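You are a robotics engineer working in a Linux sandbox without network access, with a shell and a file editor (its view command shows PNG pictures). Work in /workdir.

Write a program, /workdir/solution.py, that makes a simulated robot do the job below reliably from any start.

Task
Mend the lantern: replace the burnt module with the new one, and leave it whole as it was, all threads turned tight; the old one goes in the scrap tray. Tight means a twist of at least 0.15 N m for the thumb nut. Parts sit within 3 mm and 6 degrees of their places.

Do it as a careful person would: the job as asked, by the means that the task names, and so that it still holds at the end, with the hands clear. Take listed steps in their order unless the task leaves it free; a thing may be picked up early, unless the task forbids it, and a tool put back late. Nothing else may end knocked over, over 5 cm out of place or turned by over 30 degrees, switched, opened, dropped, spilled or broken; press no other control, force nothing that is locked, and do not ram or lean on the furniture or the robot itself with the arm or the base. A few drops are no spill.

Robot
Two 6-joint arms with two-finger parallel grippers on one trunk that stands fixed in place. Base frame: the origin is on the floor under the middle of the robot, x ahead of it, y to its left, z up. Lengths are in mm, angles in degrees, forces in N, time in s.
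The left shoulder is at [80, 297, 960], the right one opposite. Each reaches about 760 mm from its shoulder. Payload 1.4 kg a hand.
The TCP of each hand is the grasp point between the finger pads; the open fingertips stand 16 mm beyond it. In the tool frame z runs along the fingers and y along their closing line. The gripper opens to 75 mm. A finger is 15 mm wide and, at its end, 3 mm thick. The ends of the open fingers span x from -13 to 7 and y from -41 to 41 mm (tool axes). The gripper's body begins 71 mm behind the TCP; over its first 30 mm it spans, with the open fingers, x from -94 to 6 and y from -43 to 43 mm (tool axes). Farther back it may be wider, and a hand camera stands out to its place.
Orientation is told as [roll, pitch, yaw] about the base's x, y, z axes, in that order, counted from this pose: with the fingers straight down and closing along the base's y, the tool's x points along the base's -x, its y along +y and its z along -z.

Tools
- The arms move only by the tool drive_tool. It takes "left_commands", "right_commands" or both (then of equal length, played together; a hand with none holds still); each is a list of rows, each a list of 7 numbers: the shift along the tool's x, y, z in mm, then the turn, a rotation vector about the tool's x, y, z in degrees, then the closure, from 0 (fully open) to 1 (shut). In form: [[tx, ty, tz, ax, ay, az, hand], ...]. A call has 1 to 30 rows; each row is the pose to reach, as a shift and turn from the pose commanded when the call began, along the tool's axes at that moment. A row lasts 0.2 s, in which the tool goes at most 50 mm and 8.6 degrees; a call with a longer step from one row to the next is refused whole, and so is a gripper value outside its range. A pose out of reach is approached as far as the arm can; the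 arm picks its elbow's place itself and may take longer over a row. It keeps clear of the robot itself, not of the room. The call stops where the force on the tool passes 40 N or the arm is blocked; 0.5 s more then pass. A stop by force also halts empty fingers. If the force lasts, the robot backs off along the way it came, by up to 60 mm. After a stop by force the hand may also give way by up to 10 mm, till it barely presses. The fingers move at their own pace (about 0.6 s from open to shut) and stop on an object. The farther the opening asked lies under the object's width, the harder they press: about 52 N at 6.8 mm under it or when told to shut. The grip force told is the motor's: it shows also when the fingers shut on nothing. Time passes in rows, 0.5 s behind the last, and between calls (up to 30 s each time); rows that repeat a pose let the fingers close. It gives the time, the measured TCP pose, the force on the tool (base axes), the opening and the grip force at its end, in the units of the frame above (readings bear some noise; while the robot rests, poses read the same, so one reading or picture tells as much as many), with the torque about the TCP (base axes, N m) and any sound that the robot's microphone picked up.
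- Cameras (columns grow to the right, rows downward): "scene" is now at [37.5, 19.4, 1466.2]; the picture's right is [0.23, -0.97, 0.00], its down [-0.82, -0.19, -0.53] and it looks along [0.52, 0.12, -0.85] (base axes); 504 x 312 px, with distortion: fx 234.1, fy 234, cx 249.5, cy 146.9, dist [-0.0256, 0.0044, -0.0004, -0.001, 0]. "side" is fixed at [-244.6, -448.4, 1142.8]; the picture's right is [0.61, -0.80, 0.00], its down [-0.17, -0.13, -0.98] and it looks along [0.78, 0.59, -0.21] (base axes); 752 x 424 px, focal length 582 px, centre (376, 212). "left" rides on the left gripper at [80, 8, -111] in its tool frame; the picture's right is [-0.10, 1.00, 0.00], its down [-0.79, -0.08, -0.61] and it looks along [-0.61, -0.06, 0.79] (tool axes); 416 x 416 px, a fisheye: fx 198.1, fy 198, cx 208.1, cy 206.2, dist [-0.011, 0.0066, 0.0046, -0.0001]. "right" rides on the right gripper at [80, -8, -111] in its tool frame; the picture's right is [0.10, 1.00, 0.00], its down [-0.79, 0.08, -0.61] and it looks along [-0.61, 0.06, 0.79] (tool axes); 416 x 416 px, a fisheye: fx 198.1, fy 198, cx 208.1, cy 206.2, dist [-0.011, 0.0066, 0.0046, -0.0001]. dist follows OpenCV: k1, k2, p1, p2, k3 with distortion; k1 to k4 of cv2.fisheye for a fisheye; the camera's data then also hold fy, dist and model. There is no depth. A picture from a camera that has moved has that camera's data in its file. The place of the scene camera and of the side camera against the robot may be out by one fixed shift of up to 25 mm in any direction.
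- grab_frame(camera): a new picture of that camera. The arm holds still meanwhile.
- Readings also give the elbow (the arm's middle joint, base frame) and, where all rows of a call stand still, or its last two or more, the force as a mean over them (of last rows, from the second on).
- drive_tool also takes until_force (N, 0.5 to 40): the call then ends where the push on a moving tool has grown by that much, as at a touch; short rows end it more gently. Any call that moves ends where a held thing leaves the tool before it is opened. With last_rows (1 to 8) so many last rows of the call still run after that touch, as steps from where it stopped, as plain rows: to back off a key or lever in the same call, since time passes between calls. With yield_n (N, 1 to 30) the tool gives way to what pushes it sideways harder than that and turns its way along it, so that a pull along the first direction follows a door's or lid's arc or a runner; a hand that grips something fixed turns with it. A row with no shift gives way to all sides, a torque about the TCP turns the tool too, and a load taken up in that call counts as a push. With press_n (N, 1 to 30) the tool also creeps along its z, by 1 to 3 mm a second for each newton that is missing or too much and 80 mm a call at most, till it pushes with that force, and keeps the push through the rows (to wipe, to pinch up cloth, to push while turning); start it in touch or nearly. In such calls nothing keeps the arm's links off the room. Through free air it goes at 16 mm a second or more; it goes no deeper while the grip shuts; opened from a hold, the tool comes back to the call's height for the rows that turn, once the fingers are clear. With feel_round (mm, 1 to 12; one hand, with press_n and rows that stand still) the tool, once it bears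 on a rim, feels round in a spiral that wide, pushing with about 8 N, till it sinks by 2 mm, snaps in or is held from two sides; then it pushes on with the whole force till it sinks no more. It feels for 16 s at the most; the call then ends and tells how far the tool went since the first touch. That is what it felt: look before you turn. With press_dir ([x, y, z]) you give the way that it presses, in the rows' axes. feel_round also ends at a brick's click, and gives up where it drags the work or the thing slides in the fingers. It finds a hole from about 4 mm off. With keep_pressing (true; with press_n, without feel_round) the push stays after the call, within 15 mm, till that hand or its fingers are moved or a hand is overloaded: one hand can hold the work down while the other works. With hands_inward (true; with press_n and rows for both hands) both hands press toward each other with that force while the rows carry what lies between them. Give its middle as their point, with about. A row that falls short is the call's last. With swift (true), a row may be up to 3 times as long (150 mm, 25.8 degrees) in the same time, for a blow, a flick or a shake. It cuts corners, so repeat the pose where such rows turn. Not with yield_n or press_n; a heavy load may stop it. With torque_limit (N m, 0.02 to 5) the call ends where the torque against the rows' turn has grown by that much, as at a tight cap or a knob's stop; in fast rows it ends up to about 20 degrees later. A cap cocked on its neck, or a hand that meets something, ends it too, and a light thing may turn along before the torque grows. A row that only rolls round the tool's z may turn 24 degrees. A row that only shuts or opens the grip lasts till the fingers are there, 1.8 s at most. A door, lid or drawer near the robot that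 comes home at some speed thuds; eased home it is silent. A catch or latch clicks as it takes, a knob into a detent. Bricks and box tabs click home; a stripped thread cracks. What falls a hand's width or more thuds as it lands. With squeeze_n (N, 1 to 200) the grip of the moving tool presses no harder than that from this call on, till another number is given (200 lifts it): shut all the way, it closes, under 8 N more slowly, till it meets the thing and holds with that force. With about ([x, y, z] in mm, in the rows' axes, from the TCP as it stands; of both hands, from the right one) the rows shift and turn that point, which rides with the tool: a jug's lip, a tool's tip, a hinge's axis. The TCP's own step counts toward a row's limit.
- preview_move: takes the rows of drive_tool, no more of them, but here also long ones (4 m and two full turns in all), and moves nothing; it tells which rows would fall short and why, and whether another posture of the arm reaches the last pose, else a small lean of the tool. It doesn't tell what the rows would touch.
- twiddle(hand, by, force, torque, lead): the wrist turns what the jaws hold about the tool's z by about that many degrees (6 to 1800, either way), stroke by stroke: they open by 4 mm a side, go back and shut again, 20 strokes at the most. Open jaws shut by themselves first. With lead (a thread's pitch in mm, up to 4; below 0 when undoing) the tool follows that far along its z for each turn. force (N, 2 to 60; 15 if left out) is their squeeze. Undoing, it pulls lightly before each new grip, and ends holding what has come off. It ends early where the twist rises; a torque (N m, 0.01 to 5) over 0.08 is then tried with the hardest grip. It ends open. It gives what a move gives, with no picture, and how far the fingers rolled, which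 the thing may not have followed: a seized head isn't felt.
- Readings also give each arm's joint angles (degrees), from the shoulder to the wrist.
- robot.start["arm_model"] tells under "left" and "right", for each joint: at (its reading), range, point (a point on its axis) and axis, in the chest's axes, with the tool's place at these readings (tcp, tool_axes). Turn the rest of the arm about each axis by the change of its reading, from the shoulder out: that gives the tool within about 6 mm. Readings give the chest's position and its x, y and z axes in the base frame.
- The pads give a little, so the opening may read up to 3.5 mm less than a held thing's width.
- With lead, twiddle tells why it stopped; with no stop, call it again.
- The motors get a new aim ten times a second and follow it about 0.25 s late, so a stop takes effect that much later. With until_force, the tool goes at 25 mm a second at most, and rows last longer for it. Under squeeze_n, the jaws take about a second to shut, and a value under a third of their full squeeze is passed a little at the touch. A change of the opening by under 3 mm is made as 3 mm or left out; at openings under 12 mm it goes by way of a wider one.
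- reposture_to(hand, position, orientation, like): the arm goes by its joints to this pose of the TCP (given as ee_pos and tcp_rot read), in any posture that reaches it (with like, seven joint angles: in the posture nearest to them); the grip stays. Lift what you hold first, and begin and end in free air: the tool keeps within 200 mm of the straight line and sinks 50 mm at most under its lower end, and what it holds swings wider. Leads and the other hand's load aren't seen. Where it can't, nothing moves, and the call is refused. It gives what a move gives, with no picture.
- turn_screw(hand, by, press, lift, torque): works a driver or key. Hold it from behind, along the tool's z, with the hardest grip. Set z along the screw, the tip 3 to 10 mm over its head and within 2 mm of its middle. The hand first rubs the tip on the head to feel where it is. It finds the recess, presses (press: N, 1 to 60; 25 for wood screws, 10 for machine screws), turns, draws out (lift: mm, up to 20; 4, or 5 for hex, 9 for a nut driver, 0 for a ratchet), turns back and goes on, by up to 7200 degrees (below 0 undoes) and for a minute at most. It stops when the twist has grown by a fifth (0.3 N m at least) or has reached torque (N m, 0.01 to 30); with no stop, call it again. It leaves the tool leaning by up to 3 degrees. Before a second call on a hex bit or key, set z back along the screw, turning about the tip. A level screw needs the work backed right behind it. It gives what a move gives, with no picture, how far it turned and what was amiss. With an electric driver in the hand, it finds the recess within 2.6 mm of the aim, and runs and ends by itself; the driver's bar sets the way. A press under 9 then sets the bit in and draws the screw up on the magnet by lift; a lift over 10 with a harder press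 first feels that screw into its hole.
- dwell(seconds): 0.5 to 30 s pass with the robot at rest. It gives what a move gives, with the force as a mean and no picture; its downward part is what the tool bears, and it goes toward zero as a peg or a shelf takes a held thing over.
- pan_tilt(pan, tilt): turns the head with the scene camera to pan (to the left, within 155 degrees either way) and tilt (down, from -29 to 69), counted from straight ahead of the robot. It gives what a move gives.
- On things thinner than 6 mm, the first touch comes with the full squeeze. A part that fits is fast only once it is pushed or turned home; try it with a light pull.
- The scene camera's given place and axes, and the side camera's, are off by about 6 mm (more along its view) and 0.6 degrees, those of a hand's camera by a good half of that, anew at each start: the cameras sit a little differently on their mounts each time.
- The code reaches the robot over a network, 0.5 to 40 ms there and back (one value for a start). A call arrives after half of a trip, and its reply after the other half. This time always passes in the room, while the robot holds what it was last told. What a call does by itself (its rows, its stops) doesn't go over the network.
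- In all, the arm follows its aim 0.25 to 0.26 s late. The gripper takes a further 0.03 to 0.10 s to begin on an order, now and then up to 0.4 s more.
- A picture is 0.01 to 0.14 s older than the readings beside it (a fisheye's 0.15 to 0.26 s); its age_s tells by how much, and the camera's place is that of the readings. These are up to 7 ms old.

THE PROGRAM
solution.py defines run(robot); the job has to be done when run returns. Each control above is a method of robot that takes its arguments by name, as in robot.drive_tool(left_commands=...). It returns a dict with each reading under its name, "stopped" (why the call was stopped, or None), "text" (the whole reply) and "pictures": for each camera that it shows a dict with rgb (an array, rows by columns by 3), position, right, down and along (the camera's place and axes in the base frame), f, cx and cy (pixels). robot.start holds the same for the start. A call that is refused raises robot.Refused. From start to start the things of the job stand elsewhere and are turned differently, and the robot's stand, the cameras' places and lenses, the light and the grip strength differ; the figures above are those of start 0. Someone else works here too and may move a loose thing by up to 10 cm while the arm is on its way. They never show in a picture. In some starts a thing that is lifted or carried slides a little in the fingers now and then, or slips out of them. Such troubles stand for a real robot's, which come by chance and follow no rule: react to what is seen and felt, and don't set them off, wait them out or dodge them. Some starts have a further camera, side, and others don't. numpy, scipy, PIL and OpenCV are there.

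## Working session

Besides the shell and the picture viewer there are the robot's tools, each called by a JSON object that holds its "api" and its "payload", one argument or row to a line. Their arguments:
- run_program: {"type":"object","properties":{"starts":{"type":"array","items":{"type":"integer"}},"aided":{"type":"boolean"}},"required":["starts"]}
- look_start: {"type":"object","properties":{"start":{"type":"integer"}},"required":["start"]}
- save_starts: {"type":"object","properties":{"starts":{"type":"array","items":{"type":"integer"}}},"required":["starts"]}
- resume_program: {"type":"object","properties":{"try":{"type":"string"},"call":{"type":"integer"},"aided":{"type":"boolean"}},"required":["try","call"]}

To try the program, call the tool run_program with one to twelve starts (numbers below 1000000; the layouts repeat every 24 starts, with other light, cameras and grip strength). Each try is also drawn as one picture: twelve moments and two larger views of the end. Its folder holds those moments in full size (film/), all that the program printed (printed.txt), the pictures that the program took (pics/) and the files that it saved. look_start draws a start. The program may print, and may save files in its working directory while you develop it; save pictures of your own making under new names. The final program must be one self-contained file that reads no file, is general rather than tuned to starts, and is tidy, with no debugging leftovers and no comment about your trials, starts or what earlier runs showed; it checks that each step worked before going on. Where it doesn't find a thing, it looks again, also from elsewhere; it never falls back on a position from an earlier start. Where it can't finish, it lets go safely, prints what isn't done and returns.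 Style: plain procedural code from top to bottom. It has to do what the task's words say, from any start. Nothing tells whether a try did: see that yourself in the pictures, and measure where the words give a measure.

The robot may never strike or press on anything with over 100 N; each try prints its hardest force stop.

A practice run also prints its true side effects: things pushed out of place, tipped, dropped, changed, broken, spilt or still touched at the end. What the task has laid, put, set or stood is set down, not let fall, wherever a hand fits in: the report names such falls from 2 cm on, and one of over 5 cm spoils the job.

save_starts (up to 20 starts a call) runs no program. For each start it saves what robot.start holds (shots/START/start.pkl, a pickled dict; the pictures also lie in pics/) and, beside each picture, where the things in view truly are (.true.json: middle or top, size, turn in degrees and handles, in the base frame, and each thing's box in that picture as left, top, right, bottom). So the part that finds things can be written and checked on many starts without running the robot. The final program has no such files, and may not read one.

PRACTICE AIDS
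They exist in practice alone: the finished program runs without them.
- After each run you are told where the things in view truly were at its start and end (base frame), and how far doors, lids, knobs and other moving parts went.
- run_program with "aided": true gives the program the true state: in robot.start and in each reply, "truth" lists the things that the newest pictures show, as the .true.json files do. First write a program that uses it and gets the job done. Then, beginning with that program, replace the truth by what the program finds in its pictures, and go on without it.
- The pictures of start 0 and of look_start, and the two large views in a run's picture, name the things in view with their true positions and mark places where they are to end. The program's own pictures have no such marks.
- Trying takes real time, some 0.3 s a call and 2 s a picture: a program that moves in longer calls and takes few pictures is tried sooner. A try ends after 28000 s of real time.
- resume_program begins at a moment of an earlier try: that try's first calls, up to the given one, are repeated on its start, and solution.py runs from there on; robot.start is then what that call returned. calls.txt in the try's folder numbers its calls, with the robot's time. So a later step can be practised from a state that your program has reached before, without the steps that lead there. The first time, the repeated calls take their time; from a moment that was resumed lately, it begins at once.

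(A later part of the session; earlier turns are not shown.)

{"api": "run_program", "payload": {
  "starts": [324,325,326,327,328,329,330,331,332,333,334,335],
  "aided": false
}}

```text
start 324: the program ran to its end; ended at 1030 s after 637 calls; force stops 0; side effects: none; picture: runs/077_start324/film.png
truly, at the start (base frame, mm): lantern base middle [442.0, -66.0, 804.0], turned -80.0 degrees; new module middle [581.0, 180.0, 760.0], turned -49.0 degrees; cone reflector middle [442.0, -66.0, 811.0], turned -80.0 degrees; lantern globe middle [442.0, -66.0, 818.0], turned -80.0 degrees; lantern hood middle [442.0, -66.0, 860.0], turned -80.0 degrees; thumb nut middle [434.0, -19.0, 863.0], turned -80.0 degrees; thumb nut middle [450.0, -112.0, 863.0], turned -80.0 degrees; burnt module middle [442.0, -66.0, 812.0], turned -80.0 degrees; scrap tray top [600.0, -46.0, 744.0], turned -179.0 degrees; scrap tray middle [600.0, -46.0, 753.0], turned -179.0 degrees
truly, at the end (base frame, mm): lantern base middle [443.0, -60.0, 804.0], turned -79.0 degrees; new module middle [442.0, -60.0, 812.0], turned -79.0 degrees; cone reflector middle [442.0, -59.0, 811.0], turned -77.0 degrees; lantern globe middle [442.0, -60.0, 818.0], turned -78.0 degrees; lantern hood middle [442.0, -60.0, 860.0], turned -80.0 degrees; thumb nut middle [434.0, -14.0, 863.0], turned -99.0 degrees; thumb nut middle [451.0, -106.0, 863.0], turned -65.0 degrees; burnt module middle [596.0, -46.0, 764.0], turned -50.0 degrees; scrap tray top [600.0, -46.0, 744.0], turned -179.0 degrees; round lens middle [435.0, 520.0, 745.0], turned -90.0 degrees; wide reflector middle [525.0, 510.0, 751.0], turned -90.0 degrees
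The lantern is mended.

start 325: the program ran to its end; ended at 1034 s after 687 calls; force stops 0; side effects: none; picture: runs/077_start325/film.png
truly, at the start (base frame, mm): lantern base middle [497.0, 82.0, 804.0], turned -121.0 degrees; new module middle [353.0, 184.0, 760.0], turned 91.0 degrees; cone reflector middle [497.0, 82.0, 811.0], turned -121.0 degrees; lantern globe middle [497.0, 82.0, 818.0], turned -121.0 degrees; lantern hood middle [497.0, 82.0, 860.0], turned -121.0 degrees; thumb nut middle [521.0, 123.0, 863.0], turned -121.0 degrees; thumb nut middle [473.0, 42.0, 863.0], turned -121.0 degrees; burnt module middle [497.0, 82.0, 812.0], turned -121.0 degrees; scrap tray top [465.0, -70.0, 744.0], turned -90.0 degrees; scrap tray middle [465.0, -70.0, 753.0], turned -90.0 degrees; leaflet middle [705.0, 120.0, 873.0], turned -92.0 degrees
truly, at the end (base frame, mm): lantern base middle [497.0, 76.0, 804.0], turned -125.0 degrees; new module middle [497.0, 76.0, 812.0], turned -124.0 degrees; cone reflector middle [497.0, 77.0, 811.0], turned -121.0 degrees; lantern globe middle [496.0, 77.0, 818.0], turned -121.0 degrees; lantern hood middle [496.0, 77.0, 860.0], turned -125.0 degrees; thumb nut middle [524.0, 115.0, 863.0], turned -113.0 degrees; thumb nut middle [470.0, 38.0, 863.0], turned -154.0 degrees; burnt module middle [465.0, -71.0, 764.0], turned -43.0 degrees; scrap tray top [465.0, -70.0, 744.0], turned -90.0 degrees; round lens middle [285.0, 620.0, 745.0], turned -90.0 degrees; wide reflector middle [375.0, 610.0, 751.0], turned -90.0 degrees; torch bezel middle [465.0, 590.0, 750.0], turned -90.0 degrees; torch head middle [445.0, 690.0, 761.0], turned -90.0 degrees
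The lantern is mended.

start 326: the program ran to its end; ended at 1002 s after 636 calls; force stops 0; side effects: none; picture: runs/077_start326/film.png
truly, at the start (base frame, mm): lantern base middle [453.0, 45.0, 804.0], turned -110.0 degrees; new module middle [546.0, 268.0, 760.0], turned 89.0 degrees; cone reflector middle [453.0, 45.0, 811.0], turned -110.0 degrees; lantern globe middle [453.0, 45.0, 818.0], turned -110.0 degrees; lantern hood middle [453.0, 45.0, 860.0], turned -110.0 degrees; thumb nut middle [469.0, 89.0, 863.0], turned -110.0 degrees; thumb nut middle [437.0, 1.0, 863.0], turned -110.0 degrees; burnt module middle [453.0, 45.0, 812.0], turned -110.0 degrees; scrap tray top [615.0, -170.0, 744.0], turned -90.0 degrees; scrap tray middle [615.0, -170.0, 753.0], turned -90.0 degrees
truly, at the end (base frame, mm): lantern base middle [451.0, 51.0, 804.0], turned -109.0 degrees; new module middle [451.0, 51.0, 812.0], turned -109.0 degrees; cone reflector middle [451.0, 52.0, 811.0], turned -107.0 degrees; lantern globe middle [451.0, 51.0, 818.0], turned -108.0 degrees; lantern hood middle [451.0, 51.0, 860.0], turned -109.0 degrees; thumb nut middle [467.0, 95.0, 863.0], turned -132.0 degrees; thumb nut middle [436.0, 7.0, 863.0], turned -124.0 degrees; burnt module middle [614.0, -172.0, 764.0], turned -87.0 degrees; scrap tray top [615.0, -170.0, 744.0], turned -90.0 degrees; round lens middle [435.0, 520.0, 745.0], turned -90.0 degrees; wide reflector middle [525.0, 510.0, 751.0], turned -90.0 degrees
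The lantern is mended.

start 327: the program ran to its end; ended at 1024 s after 652 calls; force stops 0; side effects: none; picture: runs/077_start327/film.png
truly, at the start (base frame, mm): lantern base middle [406.0, 71.0, 804.0], turned -99.0 degrees; new module middle [486.0, 385.0, 760.0], turned -112.0 degrees; cone reflector middle [406.0, 71.0, 811.0], turned -99.0 degrees; lantern globe middle [406.0, 71.0, 818.0], turned -99.0 degrees; lantern hood middle [405.0, 71.0, 860.0], turned -99.0 degrees; thumb nut middle [413.0, 117.0, 863.0], turned -99.0 degrees; thumb nut middle [398.0, 25.0, 863.0], turned -99.0 degrees; burnt module middle [406.0, 71.0, 812.0], turned -99.0 degrees; scrap tray top [565.0, -20.0, 744.0], turned -90.0 degrees; scrap tray middle [565.0, -20.0, 753.0], turned -90.0 degrees
truly, at the end (base frame, mm): lantern base middle [405.0, 68.0, 804.0], turned -99.0 degrees; new module middle [405.0, 69.0, 812.0], turned -99.0 degrees; cone reflector middle [405.0, 68.0, 811.0], turned -99.0 degrees; lantern globe middle [405.0, 68.0, 818.0], turned -98.0 degrees; lantern hood middle [404.0, 69.0, 860.0], turned -99.0 degrees; thumb nut middle [412.0, 115.0, 863.0], turned -105.0 degrees; thumb nut middle [397.0, 22.0, 863.0], turned -73.0 degrees; burnt module middle [563.0, -21.0, 764.0], turned -14.0 degrees; scrap tray top [565.0, -20.0, 744.0], turned -90.0 degrees; round lens middle [385.0, 670.0, 745.0], turned -90.0 degrees; wide reflector middle [475.0, 660.0, 751.0], turned -90.0 degrees
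The lantern is mended.

start 328: the program ran to its end; ended at 1028 s after 658 calls; force stops 0; side effects: none; picture: runs/077_start328/film.png
truly, at the start (base frame, mm): lantern base middle [515.0, 156.0, 804.0], turned -64.0 degrees; new module middle [697.0, 150.0, 760.0], turned -98.0 degrees; cone reflector middle [515.0, 156.0, 811.0], turned -64.0 degrees; lantern globe middle [515.0, 156.0, 818.0], turned -64.0 degrees; lantern hood middle [515.0, 156.0, 860.0], turned -64.0 degrees; thumb nut middle [494.0, 198.0, 863.0], turned -64.0 degrees; thumb nut middle [535.0, 114.0, 863.0], turned -64.0 degrees; burnt module middle [515.0, 156.0, 812.0], turned -64.0 degrees; scrap tray top [599.0, -30.0, 744.0], turned 161.0 degrees; scrap tray middle [599.0, -30.0, 753.0], turned 161.0 degrees
truly, at the end (base frame, mm): lantern base middle [513.0, 155.0, 804.0], turned -63.0 degrees; new module middle [513.0, 154.0, 812.0], turned -63.0 degrees; cone reflector middle [512.0, 154.0, 811.0], turned -63.0 degrees; lantern globe middle [513.0, 154.0, 818.0], turned -63.0 degrees; lantern hood middle [513.0, 154.0, 860.0], turned -64.0 degrees; thumb nut middle [492.0, 197.0, 863.0], turned -73.0 degrees; thumb nut middle [534.0, 113.0, 863.0], turned -41.0 degrees; burnt module middle [601.0, -29.0, 764.0], turned -13.0 degrees; scrap tray top [599.0, -30.0, 744.0], turned 161.0 degrees; round lens middle [485.0, 570.0, 745.0], turned -90.0 degrees; wide reflector middle [575.0, 560.0, 751.0], turned -90.0 degrees
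The lantern is mended.

start 329: the program ran to its end; ended at 989 s after 627 calls; force stops 0; side effects: none; picture: runs/077_start329/film.png
truly, at the start (base frame, mm): lantern base middle [449.0, -9.0, 804.0], turned -95.0 degrees; new module middle [411.0, 108.0, 760.0], turned -164.0 degrees; cone reflector middle [449.0, -9.0, 811.0], turned -95.0 degrees; lantern globe middle [449.0, -9.0, 818.0], turned -95.0 degrees; lantern hood middle [449.0, -9.0, 860.0], turned -95.0 degrees; thumb nut middle [453.0, 37.0, 863.0], turned -95.0 degrees; thumb nut middle [445.0, -56.0, 863.0], turned -95.0 degrees; burnt module middle [449.0, -9.0, 812.0], turned -95.0 degrees; scrap tray top [618.0, -51.0, 744.0], turned 149.0 degrees; scrap tray middle [618.0, -51.0, 753.0], turned 149.0 degrees
truly, at the end (base frame, mm): lantern base middle [450.0, -10.0, 804.0], turned -96.0 degrees; new module middle [450.0, -10.0, 812.0], turned -96.0 degrees; cone reflector middle [450.0, -10.0, 811.0], turned -96.0 degrees; lantern globe middle [450.0, -10.0, 818.0], turned -97.0 degrees; lantern hood middle [450.0, -10.0, 860.0], turned -96.0 degrees; thumb nut middle [455.0, 37.0, 863.0], turned -141.0 degrees; thumb nut middle [445.0, -57.0, 863.0], turned -82.0 degrees; burnt module middle [616.0, -51.0, 764.0], turned 124.0 degrees; scrap tray top [618.0, -51.0, 744.0], turned 149.0 degrees; round lens middle [435.0, 520.0, 745.0], turned -90.0 degrees; wide reflector middle [525.0, 510.0, 751.0], turned -90.0 degrees
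The lantern is mended.

start 330: the program ran to its end; ended at 913 s after 589 calls; force stops 0; side effects: none; picture: runs/077_start330/film.png
truly, at the start (base frame, mm): lantern base middle [391.0, 258.0, 804.0], turned -58.0 degrees; new module middle [383.0, 56.0, 760.0], turned 104.0 degrees; cone reflector middle [391.0, 258.0, 811.0], turned -58.0 degrees; lantern globe middle [391.0, 258.0, 818.0], turned -58.0 degrees; lantern hood middle [391.0, 258.0, 860.0], turned -58.0 degrees; thumb nut middle [366.0, 298.0, 863.0], turned -58.0 degrees; thumb nut middle [416.0, 218.0, 863.0], turned -58.0 degrees; burnt module middle [391.0, 258.0, 812.0], turned -58.0 degrees; scrap tray top [505.0, 48.0, 744.0], turned -142.0 degrees; wide reflector middle [375.0, 510.0, 751.0], turned -90.0 degrees; round lens middle [285.0, 520.0, 745.0], turned -90.0 degrees; torch bezel middle [465.0, 490.0, 750.0], turned -90.0 degrees; torch head middle [445.0, 590.0, 761.0], turned -90.0 degrees; scrap tray middle [505.0, 48.0, 753.0], turned -142.0 degrees
truly, at the end (base frame, mm): lantern base middle [397.0, 252.0, 804.0], turned -58.0 degrees; new module middle [397.0, 252.0, 812.0], turned 122.0 degrees; cone reflector middle [396.0, 252.0, 811.0], turned -57.0 degrees; lantern globe middle [396.0, 252.0, 818.0], turned -57.0 degrees; lantern hood middle [396.0, 252.0, 860.0], turned -58.0 degrees; thumb nut middle [372.0, 292.0, 863.0], turned -56.0 degrees; thumb nut middle [421.0, 212.0, 863.0], turned -23.0 degrees; burnt module middle [504.0, 48.0, 764.0], turned 149.0 degrees; scrap tray top [505.0, 48.0, 744.0], turned -142.0 degrees; round lens middle [285.0, 520.0, 745.0], turned -90.0 degrees; wide reflector middle [375.0, 510.0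, 751.0], turned -90.0 degrees; torch head middle [445.0, 590.0, 761.0], turned -90.0 degrees; torch bezel middle [465.0, 490.0, 750.0], turned -90.0 degrees
The lantern is mended.

start 331: the program ran to its end; ended at 999 s after 667 calls; force stops 0; side effects: none; picture: runs/077_start331/film.png
truly, at the start (base frame, mm): lantern base middle [479.0, 272.0, 804.0], turned -98.0 degrees; new module middle [623.0, 265.0, 760.0], turned 117.0 degrees; cone reflector middle [479.0, 272.0, 811.0], turned -98.0 degrees; lantern globe middle [479.0, 272.0, 818.0], turned -98.0 degrees; lantern hood middle [479.0, 272.0, 860.0], turned -98.0 degrees; thumb nut middle [486.0, 319.0, 863.0], turned -98.0 degrees; thumb nut middle [473.0, 226.0, 863.0], turned -98.0 degrees; burnt module middle [479.0, 272.0, 812.0], turned -98.0 degrees; scrap tray top [519.0, 91.0, 744.0], turned 129.0 degrees; round lens middle [435.0, 620.0, 745.0], turned -90.0 degrees; wide reflector middle [525.0, 610.0, 751.0], turned -90.0 degrees; scrap tray middle [519.0, 91.0, 753.0], turned 129.0 degrees
truly, at the end (base frame, mm): lantern base middle [488.0, 276.0, 804.0], turned -97.0 degrees; new module middle [488.0, 276.0, 812.0], turned 83.0 degrees; cone reflector middle [488.0, 276.0, 811.0], turned -97.0 degrees; lantern globe middle [487.0, 276.0, 818.0], turned -97.0 degrees; lantern hood middle [487.0, 276.0, 860.0], turned -97.0 degrees; thumb nut middle [493.0, 323.0, 863.0], turned -112.0 degrees; thumb nut middle [482.0, 230.0, 863.0], turned -70.0 degrees; burnt module middle [518.0, 91.0, 764.0], turned -29.0 degrees; scrap tray top [519.0, 91.0, 744.0], turned 129.0 degrees; round lens middle [435.0, 620.0, 745.0], turned -90.0 degrees; wide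 reflector middle [525.0, 610.0, 751.0], turned -90.0 degrees
Trouble: the hood slipped out of the fingers.
The lantern is mended.

start 332: the program ran to its end; ended at 919 s after 590 calls; force stops 0; side effects: none; picture: runs/077_start332/film.png
truly, at the start (base frame, mm): lantern base middle [528.0, 209.0, 804.0], turned -138.0 degrees; new module middle [376.0, -39.0, 760.0], turned 169.0 degrees; cone reflector middle [528.0, 209.0, 811.0], turned -138.0 degrees; lantern globe middle [528.0, 209.0, 818.0], turned -138.0 degrees; lantern hood middle [528.0, 209.0, 860.0], turned -138.0 degrees; thumb nut middle [563.0, 240.0, 863.0], turned -138.0 degrees; thumb nut middle [493.0, 177.0, 863.0], turned -138.0 degrees; burnt module middle [528.0, 209.0, 812.0], turned -138.0 degrees; scrap tray top [539.0, 51.0, 744.0], turned 164.0 degrees; round lens middle [335.0, 520.0, 745.0], turned -90.0 degrees; scrap tray middle [539.0, 51.0, 753.0], turned 164.0 degrees; wide reflector middle [425.0, 510.0, 751.0], turned -90.0 degrees; torch bezel middle [515.0, 490.0, 750.0], turned -90.0 degrees; torch head middle [495.0, 590.0, 761.0], turned -90.0 degrees
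truly, at the end (base frame, mm): lantern base middle [531.0, 207.0, 804.0], turned -137.0 degrees; new module middle [531.0, 207.0, 812.0], turned 43.0 degrees; cone reflector middle [531.0, 207.0, 811.0], turned -137.0 degrees; lantern globe middle [531.0, 206.0, 818.0], turned -137.0 degrees; lantern hood middle [531.0, 206.0, 860.0], turned -137.0 degrees; thumb nut middle [565.0, 239.0, 863.0], turned -140.0 degrees; thumb nut middle [497.0, 174.0, 863.0], turned -99.0 degrees; burnt module middle [534.0, 55.0, 764.0], turned -26.0 degrees; scrap tray top [539.0, 51.0, 744.0], turned 164.0 degrees; round lens middle [335.0, 520.0, 745.0], turned -90.0 degrees; wide reflector middle [425.0, 510.0, 751.0], turned -90.0 degrees; torch head middle [495.0, 590.0, 761.0], turned -90.0 degrees; torch bezel middle [515.0, 490.0, 750.0], turned -90.0 degrees
The lantern is mended.

start 333: the program ran to its end; ended at 1020 s after 654 calls; force stops 0; side effects: none; picture: runs/077_start333/film.png
truly, at the start (base frame, mm): lantern base middle [483.0, -52.0, 804.0], turned -25.0 degrees; new module middle [345.0, 85.0, 760.0], turned 165.0 degrees; cone reflector middle [483.0, -52.0, 811.0], turned -25.0 degrees; lantern globe middle [483.0, -52.0, 818.0], turned -25.0 degrees; lantern hood middle [483.0, -52.0, 860.0], turned -25.0 degrees; thumb nut middle [440.0, -32.0, 863.0], turned -25.0 degrees; thumb nut middle [526.0, -72.0, 863.0], turned -25.0 degrees; burnt module middle [483.0, -52.0, 812.0], turned -25.0 degrees; scrap tray top [515.0, -220.0, 744.0], turned -90.0 degrees; scrap tray middle [515.0, -220.0, 753.0], turned -90.0 degrees
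truly, at the end (base frame, mm): lantern base middle [479.0, -49.0, 804.0], turned -23.0 degrees; new module middle [479.0, -49.0, 812.0], turned 157.0 degrees; cone reflector middle [479.0, -49.0, 811.0], turned -22.0 degrees; lantern globe middle [479.0, -50.0, 818.0], turned -23.0 degrees; lantern hood middle [479.0, -49.0, 860.0], turned -23.0 degrees; thumb nut middle [436.0, -31.0, 863.0], turned -68.0 degrees; thumb nut middle [522.0, -68.0, 863.0], turned 12.0 degrees; burnt module middle [513.0, -226.0, 764.0], turned -91.0 degrees; scrap tray top [515.0, -220.0, 744.0], turned -90.0 degrees; round lens middle [335.0, 470.0, 745.0], turned -90.0 degrees; wide reflector middle [425.0, 460.0, 751.0], turned -90.0 degrees; torch head middle [495.0, 540.0, 761.0], turned -90.0 degrees; torch bezel middle [515.0, 440.0, 750.0], turned -90.0 degrees; tail cap middle [325.0, 810.0, 755.0], turned -78.0 degrees
The lantern is mended.

start 334: the program ran to its end; ended at 972 s after 638 calls; force stops 0; side effects: none; picture: runs/077_start334/film.png
truly, at the start (base frame, mm): lantern base middle [386.0, 221.0, 804.0], turned -123.0 degrees; new module middle [443.0, 415.0, 760.0], turned -163.0 degrees; cone reflector middle [386.0, 221.0, 811.0], turned -123.0 degrees; lantern globe middle [386.0, 221.0, 818.0], turned -123.0 degrees; lantern hood middle [386.0, 221.0, 860.0], turned -123.0 degrees; thumb nut middle [412.0, 260.0, 863.0], turned -123.0 degrees; thumb nut middle [361.0, 181.0, 863.0], turned -123.0 degrees; burnt module middle [386.0, 221.0, 812.0], turned -123.0 degrees; scrap tray top [397.0, 40.0, 744.0], turned 96.0 degrees; scrap tray middle [397.0, 40.0, 753.0], turned 96.0 degrees; round lens middle [285.0,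 670.0, 745.0], turned -90.0 degrees
truly, at the end (base frame, mm): lantern base middle [392.0, 226.0, 804.0], turned -125.0 degrees; new module middle [392.0, 226.0, 812.0], turned 54.0 degrees; cone reflector middle [392.0, 225.0, 811.0], turned -125.0 degrees; lantern globe middle [392.0, 226.0, 818.0], turned -123.0 degrees; lantern hood middle [392.0, 226.0, 860.0], turned -126.0 degrees; thumb nut middle [419.0, 264.0, 863.0], turned -147.0 degrees; thumb nut middle [365.0, 187.0, 863.0], turned -163.0 degrees; burnt module middle [395.0, 41.0, 764.0], turned -38.0 degrees; scrap tray top [397.0, 40.0, 744.0], turned 96.0 degrees; round lens middle [285.0, 670.0, 745.0], turned -90.0 degrees; wide reflector middle [375.0, 660.0, 751.0], turned -90.0 degrees; torch bezel middle [465.0, 640.0, 750.0], turned -90.0 degrees; torch head middle [445.0, 740.0, 761.0], turned -90.0 degrees
The lantern is mended.

start 335: the program ran to its end; ended at 936 s after 597 calls; force stops 0; side effects: none; picture: runs/077_start335/film.png
truly, at the start (base frame, mm): lantern base middle [363.0, -35.0, 804.0], turned -84.0 degrees; new module middle [298.0, -318.0, 760.0], turned -138.0 degrees; cone reflector middle [363.0, -35.0, 811.0], turned -84.0 degrees; lantern globe middle [363.0, -35.0, 818.0], turned -84.0 degrees; lantern hood middle [363.0, -35.0, 860.0], turned -84.0 degrees; thumb nut middle [358.0, 12.0, 863.0], turned -84.0 degrees; thumb nut middle [368.0, -82.0, 863.0], turned -84.0 degrees; burnt module middle [363.0, -35.0, 812.0], turned -84.0 degrees; scrap tray top [404.0, -262.0, 744.0], turned 90.0 degrees; scrap tray middle [404.0, -262.0, 753.0], turned 90.0 degrees; leaflet middle [642.0, -392.0, 873.0], turned -135.0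 degrees
truly, at the end (base frame, mm): lantern base middle [360.0, -30.0, 804.0], turned -85.0 degrees; new module middle [360.0, -30.0, 812.0], turned -85.0 degrees; cone reflector middle [361.0, -30.0, 811.0], turned -84.0 degrees; lantern globe middle [360.0, -30.0, 818.0], turned -85.0 degrees; lantern hood middle [360.0, -30.0, 860.0], turned -85.0 degrees; thumb nut middle [356.0, 17.0, 863.0], turned -25.0 degrees; thumb nut middle [364.0, -77.0, 863.0], turned -93.0 degrees; burnt module middle [402.0, -263.0, 764.0], turned 8.0 degrees; scrap tray top [404.0, -262.0, 744.0], turned 90.0 degrees; scrap tray middle [404.0, -262.0, 753.0], turned 90.0 degrees
The lantern is mended.
```

View /workdir/runs/077_start331/film.png

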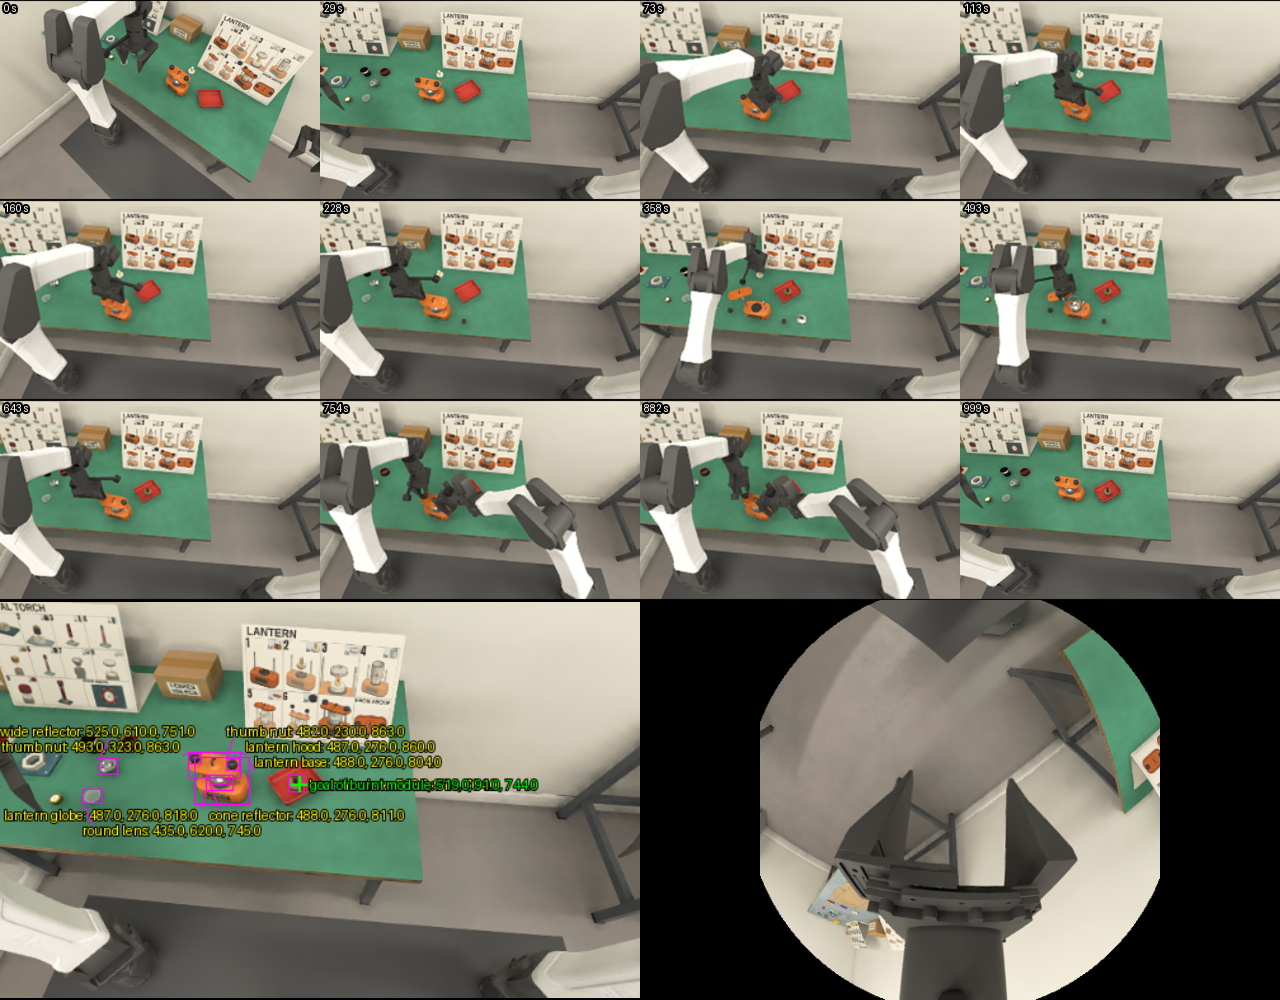

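```bash
cd /workdir; cmp solution.py w/final_v6.py && echo v6; ls runs/077_start331 | head; grep -n -i "left the tool\|thud\|crack" runs/077_start3*/calls.txt | cut -c1-220 | head; head -c 600 runs/077_start331/calls.txt
```

```text
v6
calls.txt
film
film.png
pics
printed.txt
solution.py
1 1.4 s drive_tool
2 2.5 s drive_tool
3 4.0 s drive_tool
4 6.5 s drive_tool
5 7.9 s pan_tilt
6 7.9 s grab_frame
7 15.6 s drive_tool
8 15.6 s grab_frame
9 21.1 s drive_tool
10 21.1 s grab_frame
11 24.7 s drive_tool
12 24.7 s grab_frame
13 28.4 s drive_tool
14 29.4 s pan_tilt
15 29.4 s grab_frame
16 32.9 s drive_tool
17 33.0 s grab_frame
18 34.9 s drive_tool
19 34.9 s grab_frame
20 37.1 s drive_tool
21 37.1 s grab_frame
22 38.5 s drive_tool
23 39.9 s drive_tool
24 41.2 s drive_tool
25 42.7 s drive_tool
26 44.3 s drive_tool
27 45.6 s drive_tool
28 46.9 s drive_tool
29 48.2 s drive_tool
30 48.2 s 
```

{"api": "run_program", "payload": {
  "starts": [336,337,338,339,340,341,342,343,344,345,346,347],
  "aided": false
}}

```text
start 336: the program ran to its end; ended at 981 s after 631 calls; force stops 0; side effects: none; picture: runs/078_start336/film.png
truly, at the start (base frame, mm): lantern base middle [429.0, 232.0, 804.0], turned -31.0 degrees; new module middle [556.0, 151.0, 760.0], turned 125.0 degrees; cone reflector middle [429.0, 232.0, 811.0], turned -31.0 degrees; lantern globe middle [429.0, 232.0, 818.0], turned -31.0 degrees; lantern hood middle [429.0, 232.0, 860.0], turned -31.0 degrees; thumb nut middle [389.0, 256.0, 863.0], turned -31.0 degrees; thumb nut middle [469.0, 207.0, 863.0], turned -31.0 degrees; burnt module middle [429.0, 232.0, 812.0], turned -31.0 degrees; scrap tray top [544.0, 12.0, 744.0], turned -176.0 degrees; scrap tray middle [544.0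, 12.0, 753.0], turned -176.0 degrees
truly, at the end (base frame, mm): lantern base middle [432.0, 226.0, 804.0], turned -30.0 degrees; new module middle [432.0, 226.0, 812.0], turned 150.0 degrees; cone reflector middle [432.0, 225.0, 811.0], turned -31.0 degrees; lantern globe middle [431.0, 226.0, 818.0], turned -30.0 degrees; lantern hood middle [431.0, 226.0, 860.0], turned -30.0 degrees; thumb nut middle [391.0, 250.0, 863.0], turned -42.0 degrees; thumb nut middle [472.0, 202.0, 863.0], turned 11.0 degrees; burnt module middle [532.0, 19.0, 764.0], turned -31.0 degrees; scrap tray top [544.0, 12.0, 744.0], turned -176.0 degrees; round lens middle [435.0, 620.0, 745.0], turned -90.0 degrees; wide reflector middle [525.0, 610.0, 751.0], turned -90.0 degrees
The lantern is mended.

start 337: the program ran to its end; ended at 1032 s after 680 calls; force stops 0; side effects: none; picture: runs/078_start337/film.png
truly, at the start (base frame, mm): lantern base middle [451.0, 111.0, 804.0], turned -46.0 degrees; new module middle [409.0, -118.0, 760.0], turned -117.0 degrees; cone reflector middle [451.0, 111.0, 811.0], turned -46.0 degrees; lantern globe middle [451.0, 111.0, 818.0], turned -46.0 degrees; lantern hood middle [451.0, 111.0, 860.0], turned -46.0 degrees; thumb nut middle [418.0, 145.0, 863.0], turned -46.0 degrees; thumb nut middle [483.0, 77.0, 863.0], turned -46.0 degrees; burnt module middle [451.0, 111.0, 812.0], turned -46.0 degrees; scrap tray top [515.0, -170.0, 744.0], turned -90.0 degrees; scrap tray middle [515.0, -170.0, 753.0], turned -90.0 degrees; round lens middle [335.0, 520.0, 745.0], turned -90.0 degrees; wide reflector middle [425.0, 510.0, 751.0], turned -90.0 degrees
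truly, at the end (base frame, mm): lantern base middle [451.0, 107.0, 804.0], turned -48.0 degrees; new module middle [451.0, 107.0, 812.0], turned -48.0 degrees; cone reflector middle [450.0, 106.0, 811.0], turned -46.0 degrees; lantern globe middle [450.0, 106.0, 818.0], turned -46.0 degrees; lantern hood middle [450.0, 106.0, 860.0], turned -48.0 degrees; thumb nut middle [420.0, 142.0, 863.0], turned -55.0 degrees; thumb nut middle [482.0, 72.0, 863.0], turned -33.0 degrees; burnt module middle [513.0, -170.0, 764.0], turned -24.0 degrees; scrap tray top [515.0, -170.0, 744.0], turned -90.0 degrees; round lens middle [335.0, 520.0, 745.0], turned -90.0 degrees; wide reflector middle [425.0, 510.0, 751.0], turned -90.0 degrees; torch head middle [495.0, 590.0, 761.0], turned -90.0 degrees; torch bezel middle [515.0, 490.0, 750.0], turned -90.0 degrees
The lantern is mended.

start 338: the program ran to its end; ended at 986 s after 645 calls; force stops 0; side effects: none; picture: runs/078_start338/film.png
truly, at the start (base frame, mm): lantern base middle [503.0, 239.0, 804.0], turned -75.0 degrees; new module middle [399.0, 11.0, 760.0], turned 108.0 degrees; cone reflector middle [503.0, 239.0, 811.0], turned -75.0 degrees; lantern globe middle [503.0, 239.0, 818.0], turned -75.0 degrees; lantern hood middle [503.0, 239.0, 860.0], turned -75.0 degrees; thumb nut middle [490.0, 284.0, 863.0], turned -75.0 degrees; thumb nut middle [515.0, 193.0, 863.0], turned -75.0 degrees; burnt module middle [503.0, 239.0, 812.0], turned -75.0 degrees; scrap tray top [543.0, 27.0, 744.0], turned 15.0 degrees; scrap tray middle [543.0, 27.0, 753.0], turned 15.0 degrees
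truly, at the end (base frame, mm): lantern base middle [511.0, 234.0, 804.0], turned -72.0 degrees; new module middle [510.0, 233.0, 812.0], turned 108.0 degrees; cone reflector middle [511.0, 233.0, 811.0], turned -72.0 degrees; lantern globe middle [510.0, 233.0, 818.0], turned -71.0 degrees; lantern hood middle [511.0, 233.0, 860.0], turned -73.0 degrees; thumb nut middle [496.0, 278.0, 863.0], turned -88.0 degrees; thumb nut middle [525.0, 189.0, 863.0], turned -50.0 degrees; burnt module middle [544.0, 27.0, 764.0], turned 148.0 degrees; scrap tray top [543.0, 27.0, 744.0], turned 15.0 degrees; round lens middle [385.0, 620.0, 745.0], turned -90.0 degrees; wide reflector middle [475.0, 610.0, 751.0], turned -90.0 degrees; torch bezel middle [565.0, 590.0, 750.0], turned -90.0 degrees; torch head middle [545.0, 690.0, 761.0], turned -90.0 degrees
The lantern is mended.

start 339: the program ran to its end; ended at 948 s after 600 calls; force stops 0; side effects: none; picture: runs/078_start339/film.png
truly, at the start (base frame, mm): lantern base middle [524.0, 231.0, 804.0], turned -73.0 degrees; new module middle [490.0, 413.0, 760.0], turned 74.0 degrees; cone reflector middle [524.0, 231.0, 811.0], turned -73.0 degrees; lantern globe middle [524.0, 231.0, 818.0], turned -73.0 degrees; lantern hood middle [524.0, 231.0, 860.0], turned -73.0 degrees; thumb nut middle [511.0, 276.0, 863.0], turned -73.0 degrees; thumb nut middle [538.0, 186.0, 863.0], turned -73.0 degrees; burnt module middle [524.0, 231.0, 812.0], turned -73.0 degrees; scrap tray top [294.0, 192.0, 744.0], turned -39.0 degrees; scrap tray middle [294.0, 192.0, 753.0], turned -39.0 degrees; wide reflector middle [375.0, 660.0, 751.0], turned -90.0 degrees; round lens middle [285.0, 670.0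, 745.0], turned -90.0 degrees; torch bezel middle [465.0, 640.0, 750.0], turned -90.0 degrees; torch head middle [445.0, 740.0, 761.0], turned -90.0 degrees
truly, at the end (base frame, mm): lantern base middle [520.0, 228.0, 804.0], turned -73.0 degrees; new module middle [520.0, 228.0, 812.0], turned 107.0 degrees; cone reflector middle [520.0, 228.0, 811.0], turned -71.0 degrees; lantern globe middle [520.0, 228.0, 818.0], turned -71.0 degrees; lantern hood middle [520.0, 228.0, 860.0], turned -73.0 degrees; thumb nut middle [507.0, 273.0, 863.0], turned -87.0 degrees; thumb nut middle [534.0, 183.0, 863.0], turned -54.0 degrees; burnt module middle [292.0, 192.0, 764.0], turned 155.0 degrees; scrap tray top [294.0, 192.0, 744.0], turned -39.0 degrees; round lens middle [285.0, 670.0, 745.0], turned -90.0 degrees; wide reflector middle [375.0, 660.0, 751.0], turned -90.0 degrees; torch bezel middle [465.0, 640.0, 750.0], turned -90.0 degrees; scrap tray middle [294.0, 192.0, 753.0], turned -39.0 degrees; torch head middle [445.0, 740.0, 761.0], turned -90.0 degrees
The lantern is mended.

start 340: the program ran to its end; ended at 979 s after 615 calls; force stops 0; side effects: none; picture: runs/078_start340/film.png
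truly, at the start (base frame, mm): lantern base middle [391.0, 114.0, 804.0], turned -54.0 degrees; new module middle [506.0, 78.0, 760.0], turned 95.0 degrees; cone reflector middle [391.0, 114.0, 811.0], turned -54.0 degrees; lantern globe middle [391.0, 114.0, 818.0], turned -54.0 degrees; lantern hood middle [391.0, 114.0, 860.0], turned -54.0 degrees; thumb nut middle [364.0, 153.0, 863.0], turned -54.0 degrees; thumb nut middle [419.0, 76.0, 863.0], turned -54.0 degrees; burnt module middle [391.0, 114.0, 812.0], turned -54.0 degrees; scrap tray top [353.0, -60.0, 744.0], turned -178.0 degrees; scrap tray middle [353.0, -60.0, 753.0], turned -178.0 degrees
truly, at the end (base frame, mm): lantern base middle [395.0, 106.0, 804.0], turned -52.0 degrees; new module middle [395.0, 106.0, 812.0], turned 129.0 degrees; cone reflector middle [396.0, 105.0, 811.0], turned -53.0 degrees; lantern globe middle [395.0, 106.0, 818.0], turned -54.0 degrees; lantern hood middle [395.0, 106.0, 860.0], turned -52.0 degrees; thumb nut middle [366.0, 143.0, 863.0], turned -38.0 degrees; thumb nut middle [424.0, 69.0, 863.0], turned -45.0 degrees; burnt module middle [354.0, -59.0, 764.0], turned -52.0 degrees; scrap tray top [353.0, -60.0, 744.0], turned -178.0 degrees; round lens middle [285.0, 570.0, 745.0], turned -90.0 degrees; wide reflector middle [375.0, 560.0, 751.0], turned -90.0 degrees; torch bezel middle [465.0, 540.0, 750.0], turned -90.0 degrees; torch head middle [445.0, 640.0, 761.0], turned -90.0 degrees
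The lantern is mended.

start 341: the program ran to its end; ended at 999 s after 612 calls; force stops 0; side effects: none; picture: runs/078_start341/film.png
truly, at the start (base frame, mm): lantern base middle [487.0, 50.0, 804.0], turned -62.0 degrees; new module middle [582.0, 242.0, 760.0], turned 156.0 degrees; cone reflector middle [487.0, 50.0, 811.0], turned -62.0 degrees; lantern globe middle [487.0, 50.0, 818.0], turned -62.0 degrees; lantern hood middle [487.0, 50.0, 860.0], turned -62.0 degrees; thumb nut middle [465.0, 91.0, 863.0], turned -62.0 degrees; thumb nut middle [509.0, 8.0, 863.0], turned -62.0 degrees; burnt module middle [487.0, 50.0, 812.0], turned -62.0 degrees; scrap tray top [615.0, -170.0, 744.0], turned -90.0 degrees; scrap tray middle [615.0, -170.0, 753.0], turned -90.0 degrees
truly, at the end (base frame, mm): lantern base middle [487.0, 50.0, 804.0], turned -64.0 degrees; new module middle [487.0, 50.0, 812.0], turned 116.0 degrees; cone reflector middle [487.0, 50.0, 811.0], turned -63.0 degrees; lantern globe middle [487.0, 50.0, 818.0], turned -63.0 degrees; lantern hood middle [487.0, 50.0, 860.0], turned -63.0 degrees; thumb nut middle [466.0, 92.0, 863.0], turned -67.0 degrees; thumb nut middle [508.0, 8.0, 863.0], turned -38.0 degrees; burnt module middle [605.0, -173.0, 764.0], turned -86.0 degrees; scrap tray top [615.0, -170.0, 744.0], turned -90.0 degrees; round lens middle [435.0, 520.0, 745.0], turned -90.0 degrees; wide reflector middle [525.0, 510.0, 751.0], turned -90.0 degrees
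The lantern is mended.

start 342: the program ran to its end; ended at 1011 s after 621 calls; force stops 0; side effects: none; picture: runs/078_start342/film.png
truly, at the start (base frame, mm): lantern base middle [503.0, 55.0, 804.0], turned -160.0 degrees; new module middle [486.0, 257.0, 760.0], turned -35.0 degrees; cone reflector middle [503.0, 55.0, 811.0], turned -160.0 degrees; lantern globe middle [503.0, 55.0, 818.0], turned -160.0 degrees; lantern hood middle [503.0, 55.0, 860.0], turned -160.0 degrees; thumb nut middle [547.0, 71.0, 863.0], turned -160.0 degrees; thumb nut middle [459.0, 39.0, 863.0], turned -160.0 degrees; burnt module middle [503.0, 55.0, 812.0], turned -160.0 degrees; scrap tray top [515.0, -170.0, 744.0], turned -90.0 degrees; scrap tray middle [515.0, -170.0, 753.0], turned -90.0 degrees
truly, at the end (base frame, mm): lantern base middle [503.0, 53.0, 804.0], turned -160.0 degrees; new module middle [503.0, 53.0, 812.0], turned 20.0 degrees; cone reflector middle [503.0, 53.0, 811.0], turned -159.0 degrees; lantern globe middle [503.0, 53.0, 818.0], turned -161.0 degrees; lantern hood middle [503.0, 53.0, 860.0], turned -160.0 degrees; thumb nut middle [547.0, 69.0, 863.0], turned -137.0 degrees; thumb nut middle [459.0, 36.0, 863.0], turned -119.0 degrees; burnt module middle [499.0, -175.0, 764.0], turned -44.0 degrees; scrap tray top [515.0, -170.0, 744.0], turned -90.0 degrees; round lens middle [335.0, 520.0, 745.0], turned -90.0 degrees; wide reflector middle [425.0, 510.0, 751.0], turned -90.0 degrees; torch head middle [495.0, 590.0, 761.0], turned -90.0 degrees; torch bezel middle [515.0, 490.0, 750.0], turned -90.0 degrees
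The lantern is mended.

start 343: the program ran to its end; ended at 985 s after 644 calls; force stops 0; side effects: none; picture: runs/078_start343/film.png
truly, at the start (base frame, mm): lantern base middle [395.0, 180.0, 804.0], turned -110.0 degrees; new module middle [658.0, 299.0, 760.0], turned -52.0 degrees; cone reflector middle [395.0, 180.0, 811.0], turned -110.0 degrees; lantern globe middle [395.0, 180.0, 818.0], turned -110.0 degrees; lantern hood middle [395.0, 180.0, 860.0], turned -110.0 degrees; thumb nut middle [411.0, 225.0, 863.0], turned -110.0 degrees; thumb nut middle [379.0, 136.0, 863.0], turned -110.0 degrees; burnt module middle [395.0, 180.0, 812.0], turned -110.0 degrees; scrap tray top [605.0, 39.0, 744.0], turned 101.0 degrees; scrap tray middle [605.0, 39.0, 753.0], turned 101.0 degrees; round lens middle [435.0, 620.0, 745.0], turned -90.0 degrees
truly, at the end (base frame, mm): lantern base middle [396.0, 181.0, 804.0], turned -109.0 degrees; new module middle [396.0, 182.0, 812.0], turned -109.0 degrees; cone reflector middle [396.0, 181.0, 811.0], turned -108.0 degrees; lantern globe middle [396.0, 181.0, 818.0], turned -109.0 degrees; lantern hood middle [395.0, 182.0, 860.0], turned -109.0 degrees; thumb nut middle [411.0, 226.0, 863.0], turned -124.0 degrees; thumb nut middle [380.0, 137.0, 863.0], turned -88.0 degrees; burnt module middle [602.0, 41.0, 764.0], turned -26.0 degrees; scrap tray top [605.0, 39.0, 744.0], turned 101.0 degrees; round lens middle [435.0, 620.0, 745.0], turned -90.0 degrees; wide reflector middle [525.0, 610.0, 751.0], turned -90.0 degrees
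The lantern is mended.

start 344: the program ran to its end; ended at 986 s after 648 calls; force stops 0; side effects: none; picture: runs/078_start344/film.png
truly, at the start (base frame, mm): lantern base middle [316.0, -106.0, 804.0], turned -114.0 degrees; new module middle [526.0, 229.0, 760.0], turned 111.0 degrees; cone reflector middle [316.0, -106.0, 811.0], turned -114.0 degrees; lantern globe middle [316.0, -106.0, 818.0], turned -114.0 degrees; lantern hood middle [316.0, -106.0, 860.0], turned -114.0 degrees; thumb nut middle [335.0, -63.0, 863.0], turned -114.0 degrees; thumb nut middle [297.0, -149.0, 863.0], turned -114.0 degrees; burnt module middle [316.0, -106.0, 812.0], turned -114.0 degrees; scrap tray top [536.0, 43.0, 744.0], turned -73.0 degrees; scrap tray middle [536.0, 43.0, 753.0], turned -73.0 degrees
truly, at the end (base frame, mm): lantern base middle [308.0, -121.0, 804.0], turned -117.0 degrees; new module middle [309.0, -121.0, 812.0], turned 61.0 degrees; cone reflector middle [308.0, -121.0, 811.0], turned -117.0 degrees; lantern globe middle [308.0, -121.0, 818.0], turned -119.0 degrees; lantern hood middle [309.0, -121.0, 860.0], turned -117.0 degrees; thumb nut middle [330.0, -79.0, 863.0], turned -98.0 degrees; thumb nut middle [287.0, -163.0, 863.0], turned -110.0 degrees; burnt module middle [534.0, 44.0, 764.0], turned -27.0 degrees; scrap tray top [536.0, 43.0, 744.0], turned -73.0 degrees; round lens middle [335.0, 520.0, 745.0], turned -90.0 degrees; wide reflector middle [425.0, 510.0, 751.0], turned -90.0 degrees; torch head middle [495.0, 590.0, 761.0], turned -90.0 degrees; torch bezel middle [515.0, 490.0, 750.0], turned -90.0 degrees
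The lantern is mended.

start 345: the program ran to its end; ended at 1006 s after 634 calls; force stops 0; side effects: none; picture: runs/078_start345/film.png
truly, at the start (base frame, mm): lantern base middle [432.0, 107.0, 804.0], turned -61.0 degrees; new module middle [457.0, -25.0, 760.0], turned 123.0 degrees; cone reflector middle [432.0, 107.0, 811.0], turned -61.0 degrees; lantern globe middle [432.0, 107.0, 818.0], turned -61.0 degrees; lantern hood middle [432.0, 107.0, 860.0], turned -61.0 degrees; thumb nut middle [409.0, 148.0, 863.0], turned -61.0 degrees; thumb nut middle [455.0, 66.0, 863.0], turned -61.0 degrees; burnt module middle [432.0, 107.0, 812.0], turned -61.0 degrees; scrap tray top [565.0, -70.0, 744.0], turned -90.0 degrees; scrap tray middle [565.0, -70.0, 753.0], turned -90.0 degrees
truly, at the end (base frame, mm): lantern base middle [432.0, 100.0, 804.0], turned -61.0 degrees; new module middle [433.0, 100.0, 812.0], turned 119.0 degrees; cone reflector middle [432.0, 100.0, 811.0], turned -60.0 degrees; lantern globe middle [432.0, 100.0, 818.0], turned -59.0 degrees; lantern hood middle [432.0, 100.0, 860.0], turned -61.0 degrees; thumb nut middle [409.0, 141.0, 863.0], turned -79.0 degrees; thumb nut middle [455.0, 59.0, 863.0], turned -39.0 degrees; burnt module middle [562.0, -71.0, 764.0], turned -94.0 degrees; scrap tray top [565.0, -70.0, 744.0], turned -90.0 degrees; round lens middle [385.0, 620.0, 745.0], turned -90.0 degrees; wide reflector middle [475.0, 610.0, 751.0], turned -90.0 degrees
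The lantern is mended.

start 346: the program ran to its end; ended at 1030 s after 651 calls; force stops 0; side effects: none; picture: runs/078_start346/film.png
truly, at the start (base frame, mm): lantern base middle [456.0, -72.0, 804.0], turned -85.0 degrees; new module middle [565.0, 202.0, 760.0], turned 45.0 degrees; cone reflector middle [456.0, -72.0, 811.0], turned -85.0 degrees; lantern globe middle [456.0, -72.0, 818.0], turned -85.0 degrees; lantern hood middle [456.0, -72.0, 860.0], turned -85.0 degrees; thumb nut middle [451.0, -25.0, 863.0], turned -85.0 degrees; thumb nut middle [460.0, -119.0, 863.0], turned -85.0 degrees; burnt module middle [456.0, -72.0, 812.0], turned -85.0 degrees; scrap tray top [615.0, -70.0, 744.0], turned -90.0 degrees; scrap tray middle [615.0, -70.0, 753.0], turned -90.0 degrees
truly, at the end (base frame, mm): lantern base middle [452.0, -69.0, 804.0], turned -85.0 degrees; new module middle [452.0, -69.0, 812.0], turned -85.0 degrees; cone reflector middle [452.0, -69.0, 811.0], turned -84.0 degrees; lantern globe middle [451.0, -69.0, 818.0], turned -84.0 degrees; lantern hood middle [452.0, -69.0, 860.0], turned -85.0 degrees; thumb nut middle [448.0, -22.0, 863.0], turned -87.0 degrees; thumb nut middle [456.0, -116.0, 863.0], turned -57.0 degrees; burnt module middle [614.0, -72.0, 764.0], turned -76.0 degrees; scrap tray top [615.0, -70.0, 744.0], turned -90.0 degrees; round lens middle [435.0, 620.0, 745.0], turned -90.0 degrees; wide reflector middle [525.0, 610.0, 751.0], turned -90.0 degrees
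The lantern is mended.

start 347: the program ran to its end; ended at 970 s after 616 calls; force stops 0; side effects: none; picture: runs/078_start347/film.png
truly, at the start (base frame, mm): lantern base middle [496.0, 205.0, 804.0], turned -41.0 degrees; new module middle [415.0, -26.0, 760.0], turned -170.0 degrees; cone reflector middle [496.0, 205.0, 811.0], turned -41.0 degrees; lantern globe middle [496.0, 205.0, 818.0], turned -41.0 degrees; lantern hood middle [496.0, 205.0, 860.0], turned -41.0 degrees; thumb nut middle [461.0, 236.0, 863.0], turned -41.0 degrees; thumb nut middle [532.0, 174.0, 863.0], turned -41.0 degrees; burnt module middle [496.0, 205.0, 812.0], turned -41.0 degrees; scrap tray top [515.0, -170.0, 744.0], turned -90.0 degrees; scrap tray middle [515.0, -170.0, 753.0], turned -90.0 degrees; round lens middle [335.0, 520.0, 745.0], turned -90.0 degrees; wide reflector middle [425.0, 510.0, 751.0], turned -90.0 degrees; torch bezel middle [515.0, 490.0, 750.0], turned -90.0 degrees
truly, at the end (base frame, mm): lantern base middle [496.0, 203.0, 804.0], turned -41.0 degrees; new module middle [496.0, 203.0, 812.0], turned 139.0 degrees; cone reflector middle [496.0, 202.0, 811.0], turned -40.0 degrees; lantern globe middle [496.0, 202.0, 818.0], turned -41.0 degrees; lantern hood middle [496.0, 202.0, 860.0], turned -41.0 degrees; thumb nut middle [461.0, 234.0, 863.0], turned -35.0 degrees; thumb nut middle [532.0, 172.0, 863.0], turned -3.0 degrees; burnt module middle [503.0, -175.0, 764.0], turned -84.0 degrees; scrap tray top [515.0, -170.0, 744.0], turned -90.0 degrees; round lens middle [335.0, 520.0, 745.0], turned -90.0 degrees; wide reflector middle [425.0, 510.0, 751.0], turned -90.0 degrees; torch head middle [495.0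, 590.0, 761.0], turned -90.0 degrees; torch bezel middle [515.0, 490.0, 750.0], turned -90.0 degrees
The lantern is mended.
```

```bash
cd /workdir; cmp solution.py w/final_v6.py && cmp solution.py runs/078_start347/solution.py && echo "same as the file that was run"; python3 w/lint.py; grep -n "open(\|pickle\|truth\|#dbg\|import \|say(" solution.py; grep -n -i "start [0-9]\|earlier run\|trial" solution.py; cat runs/07[78]_start*/printed.txt | sort | uniq -c
```

```text
same as the file that was run
unused ['run'] dups []
undefined ['np', 'Rotation', 'cv2', 'chain', 'misses', 'fit_from', 'trouble']
attrs []
long []
dbg []
13:from itertools import chain
15:import cv2
16:import numpy as np
17:from scipy.spatial.transform import Rotation
57:TRIAL_TURNS = (0, 0, 3.5, -3.5, 0, 3.5, -3.5, 7, -7)
1338:    twist = TRIAL_TURNS[dip % len(TRIAL_TURNS)] if keyed else 0
     24 The lantern is mended.
      1 Trouble: the hood slipped out of the fingers.
```

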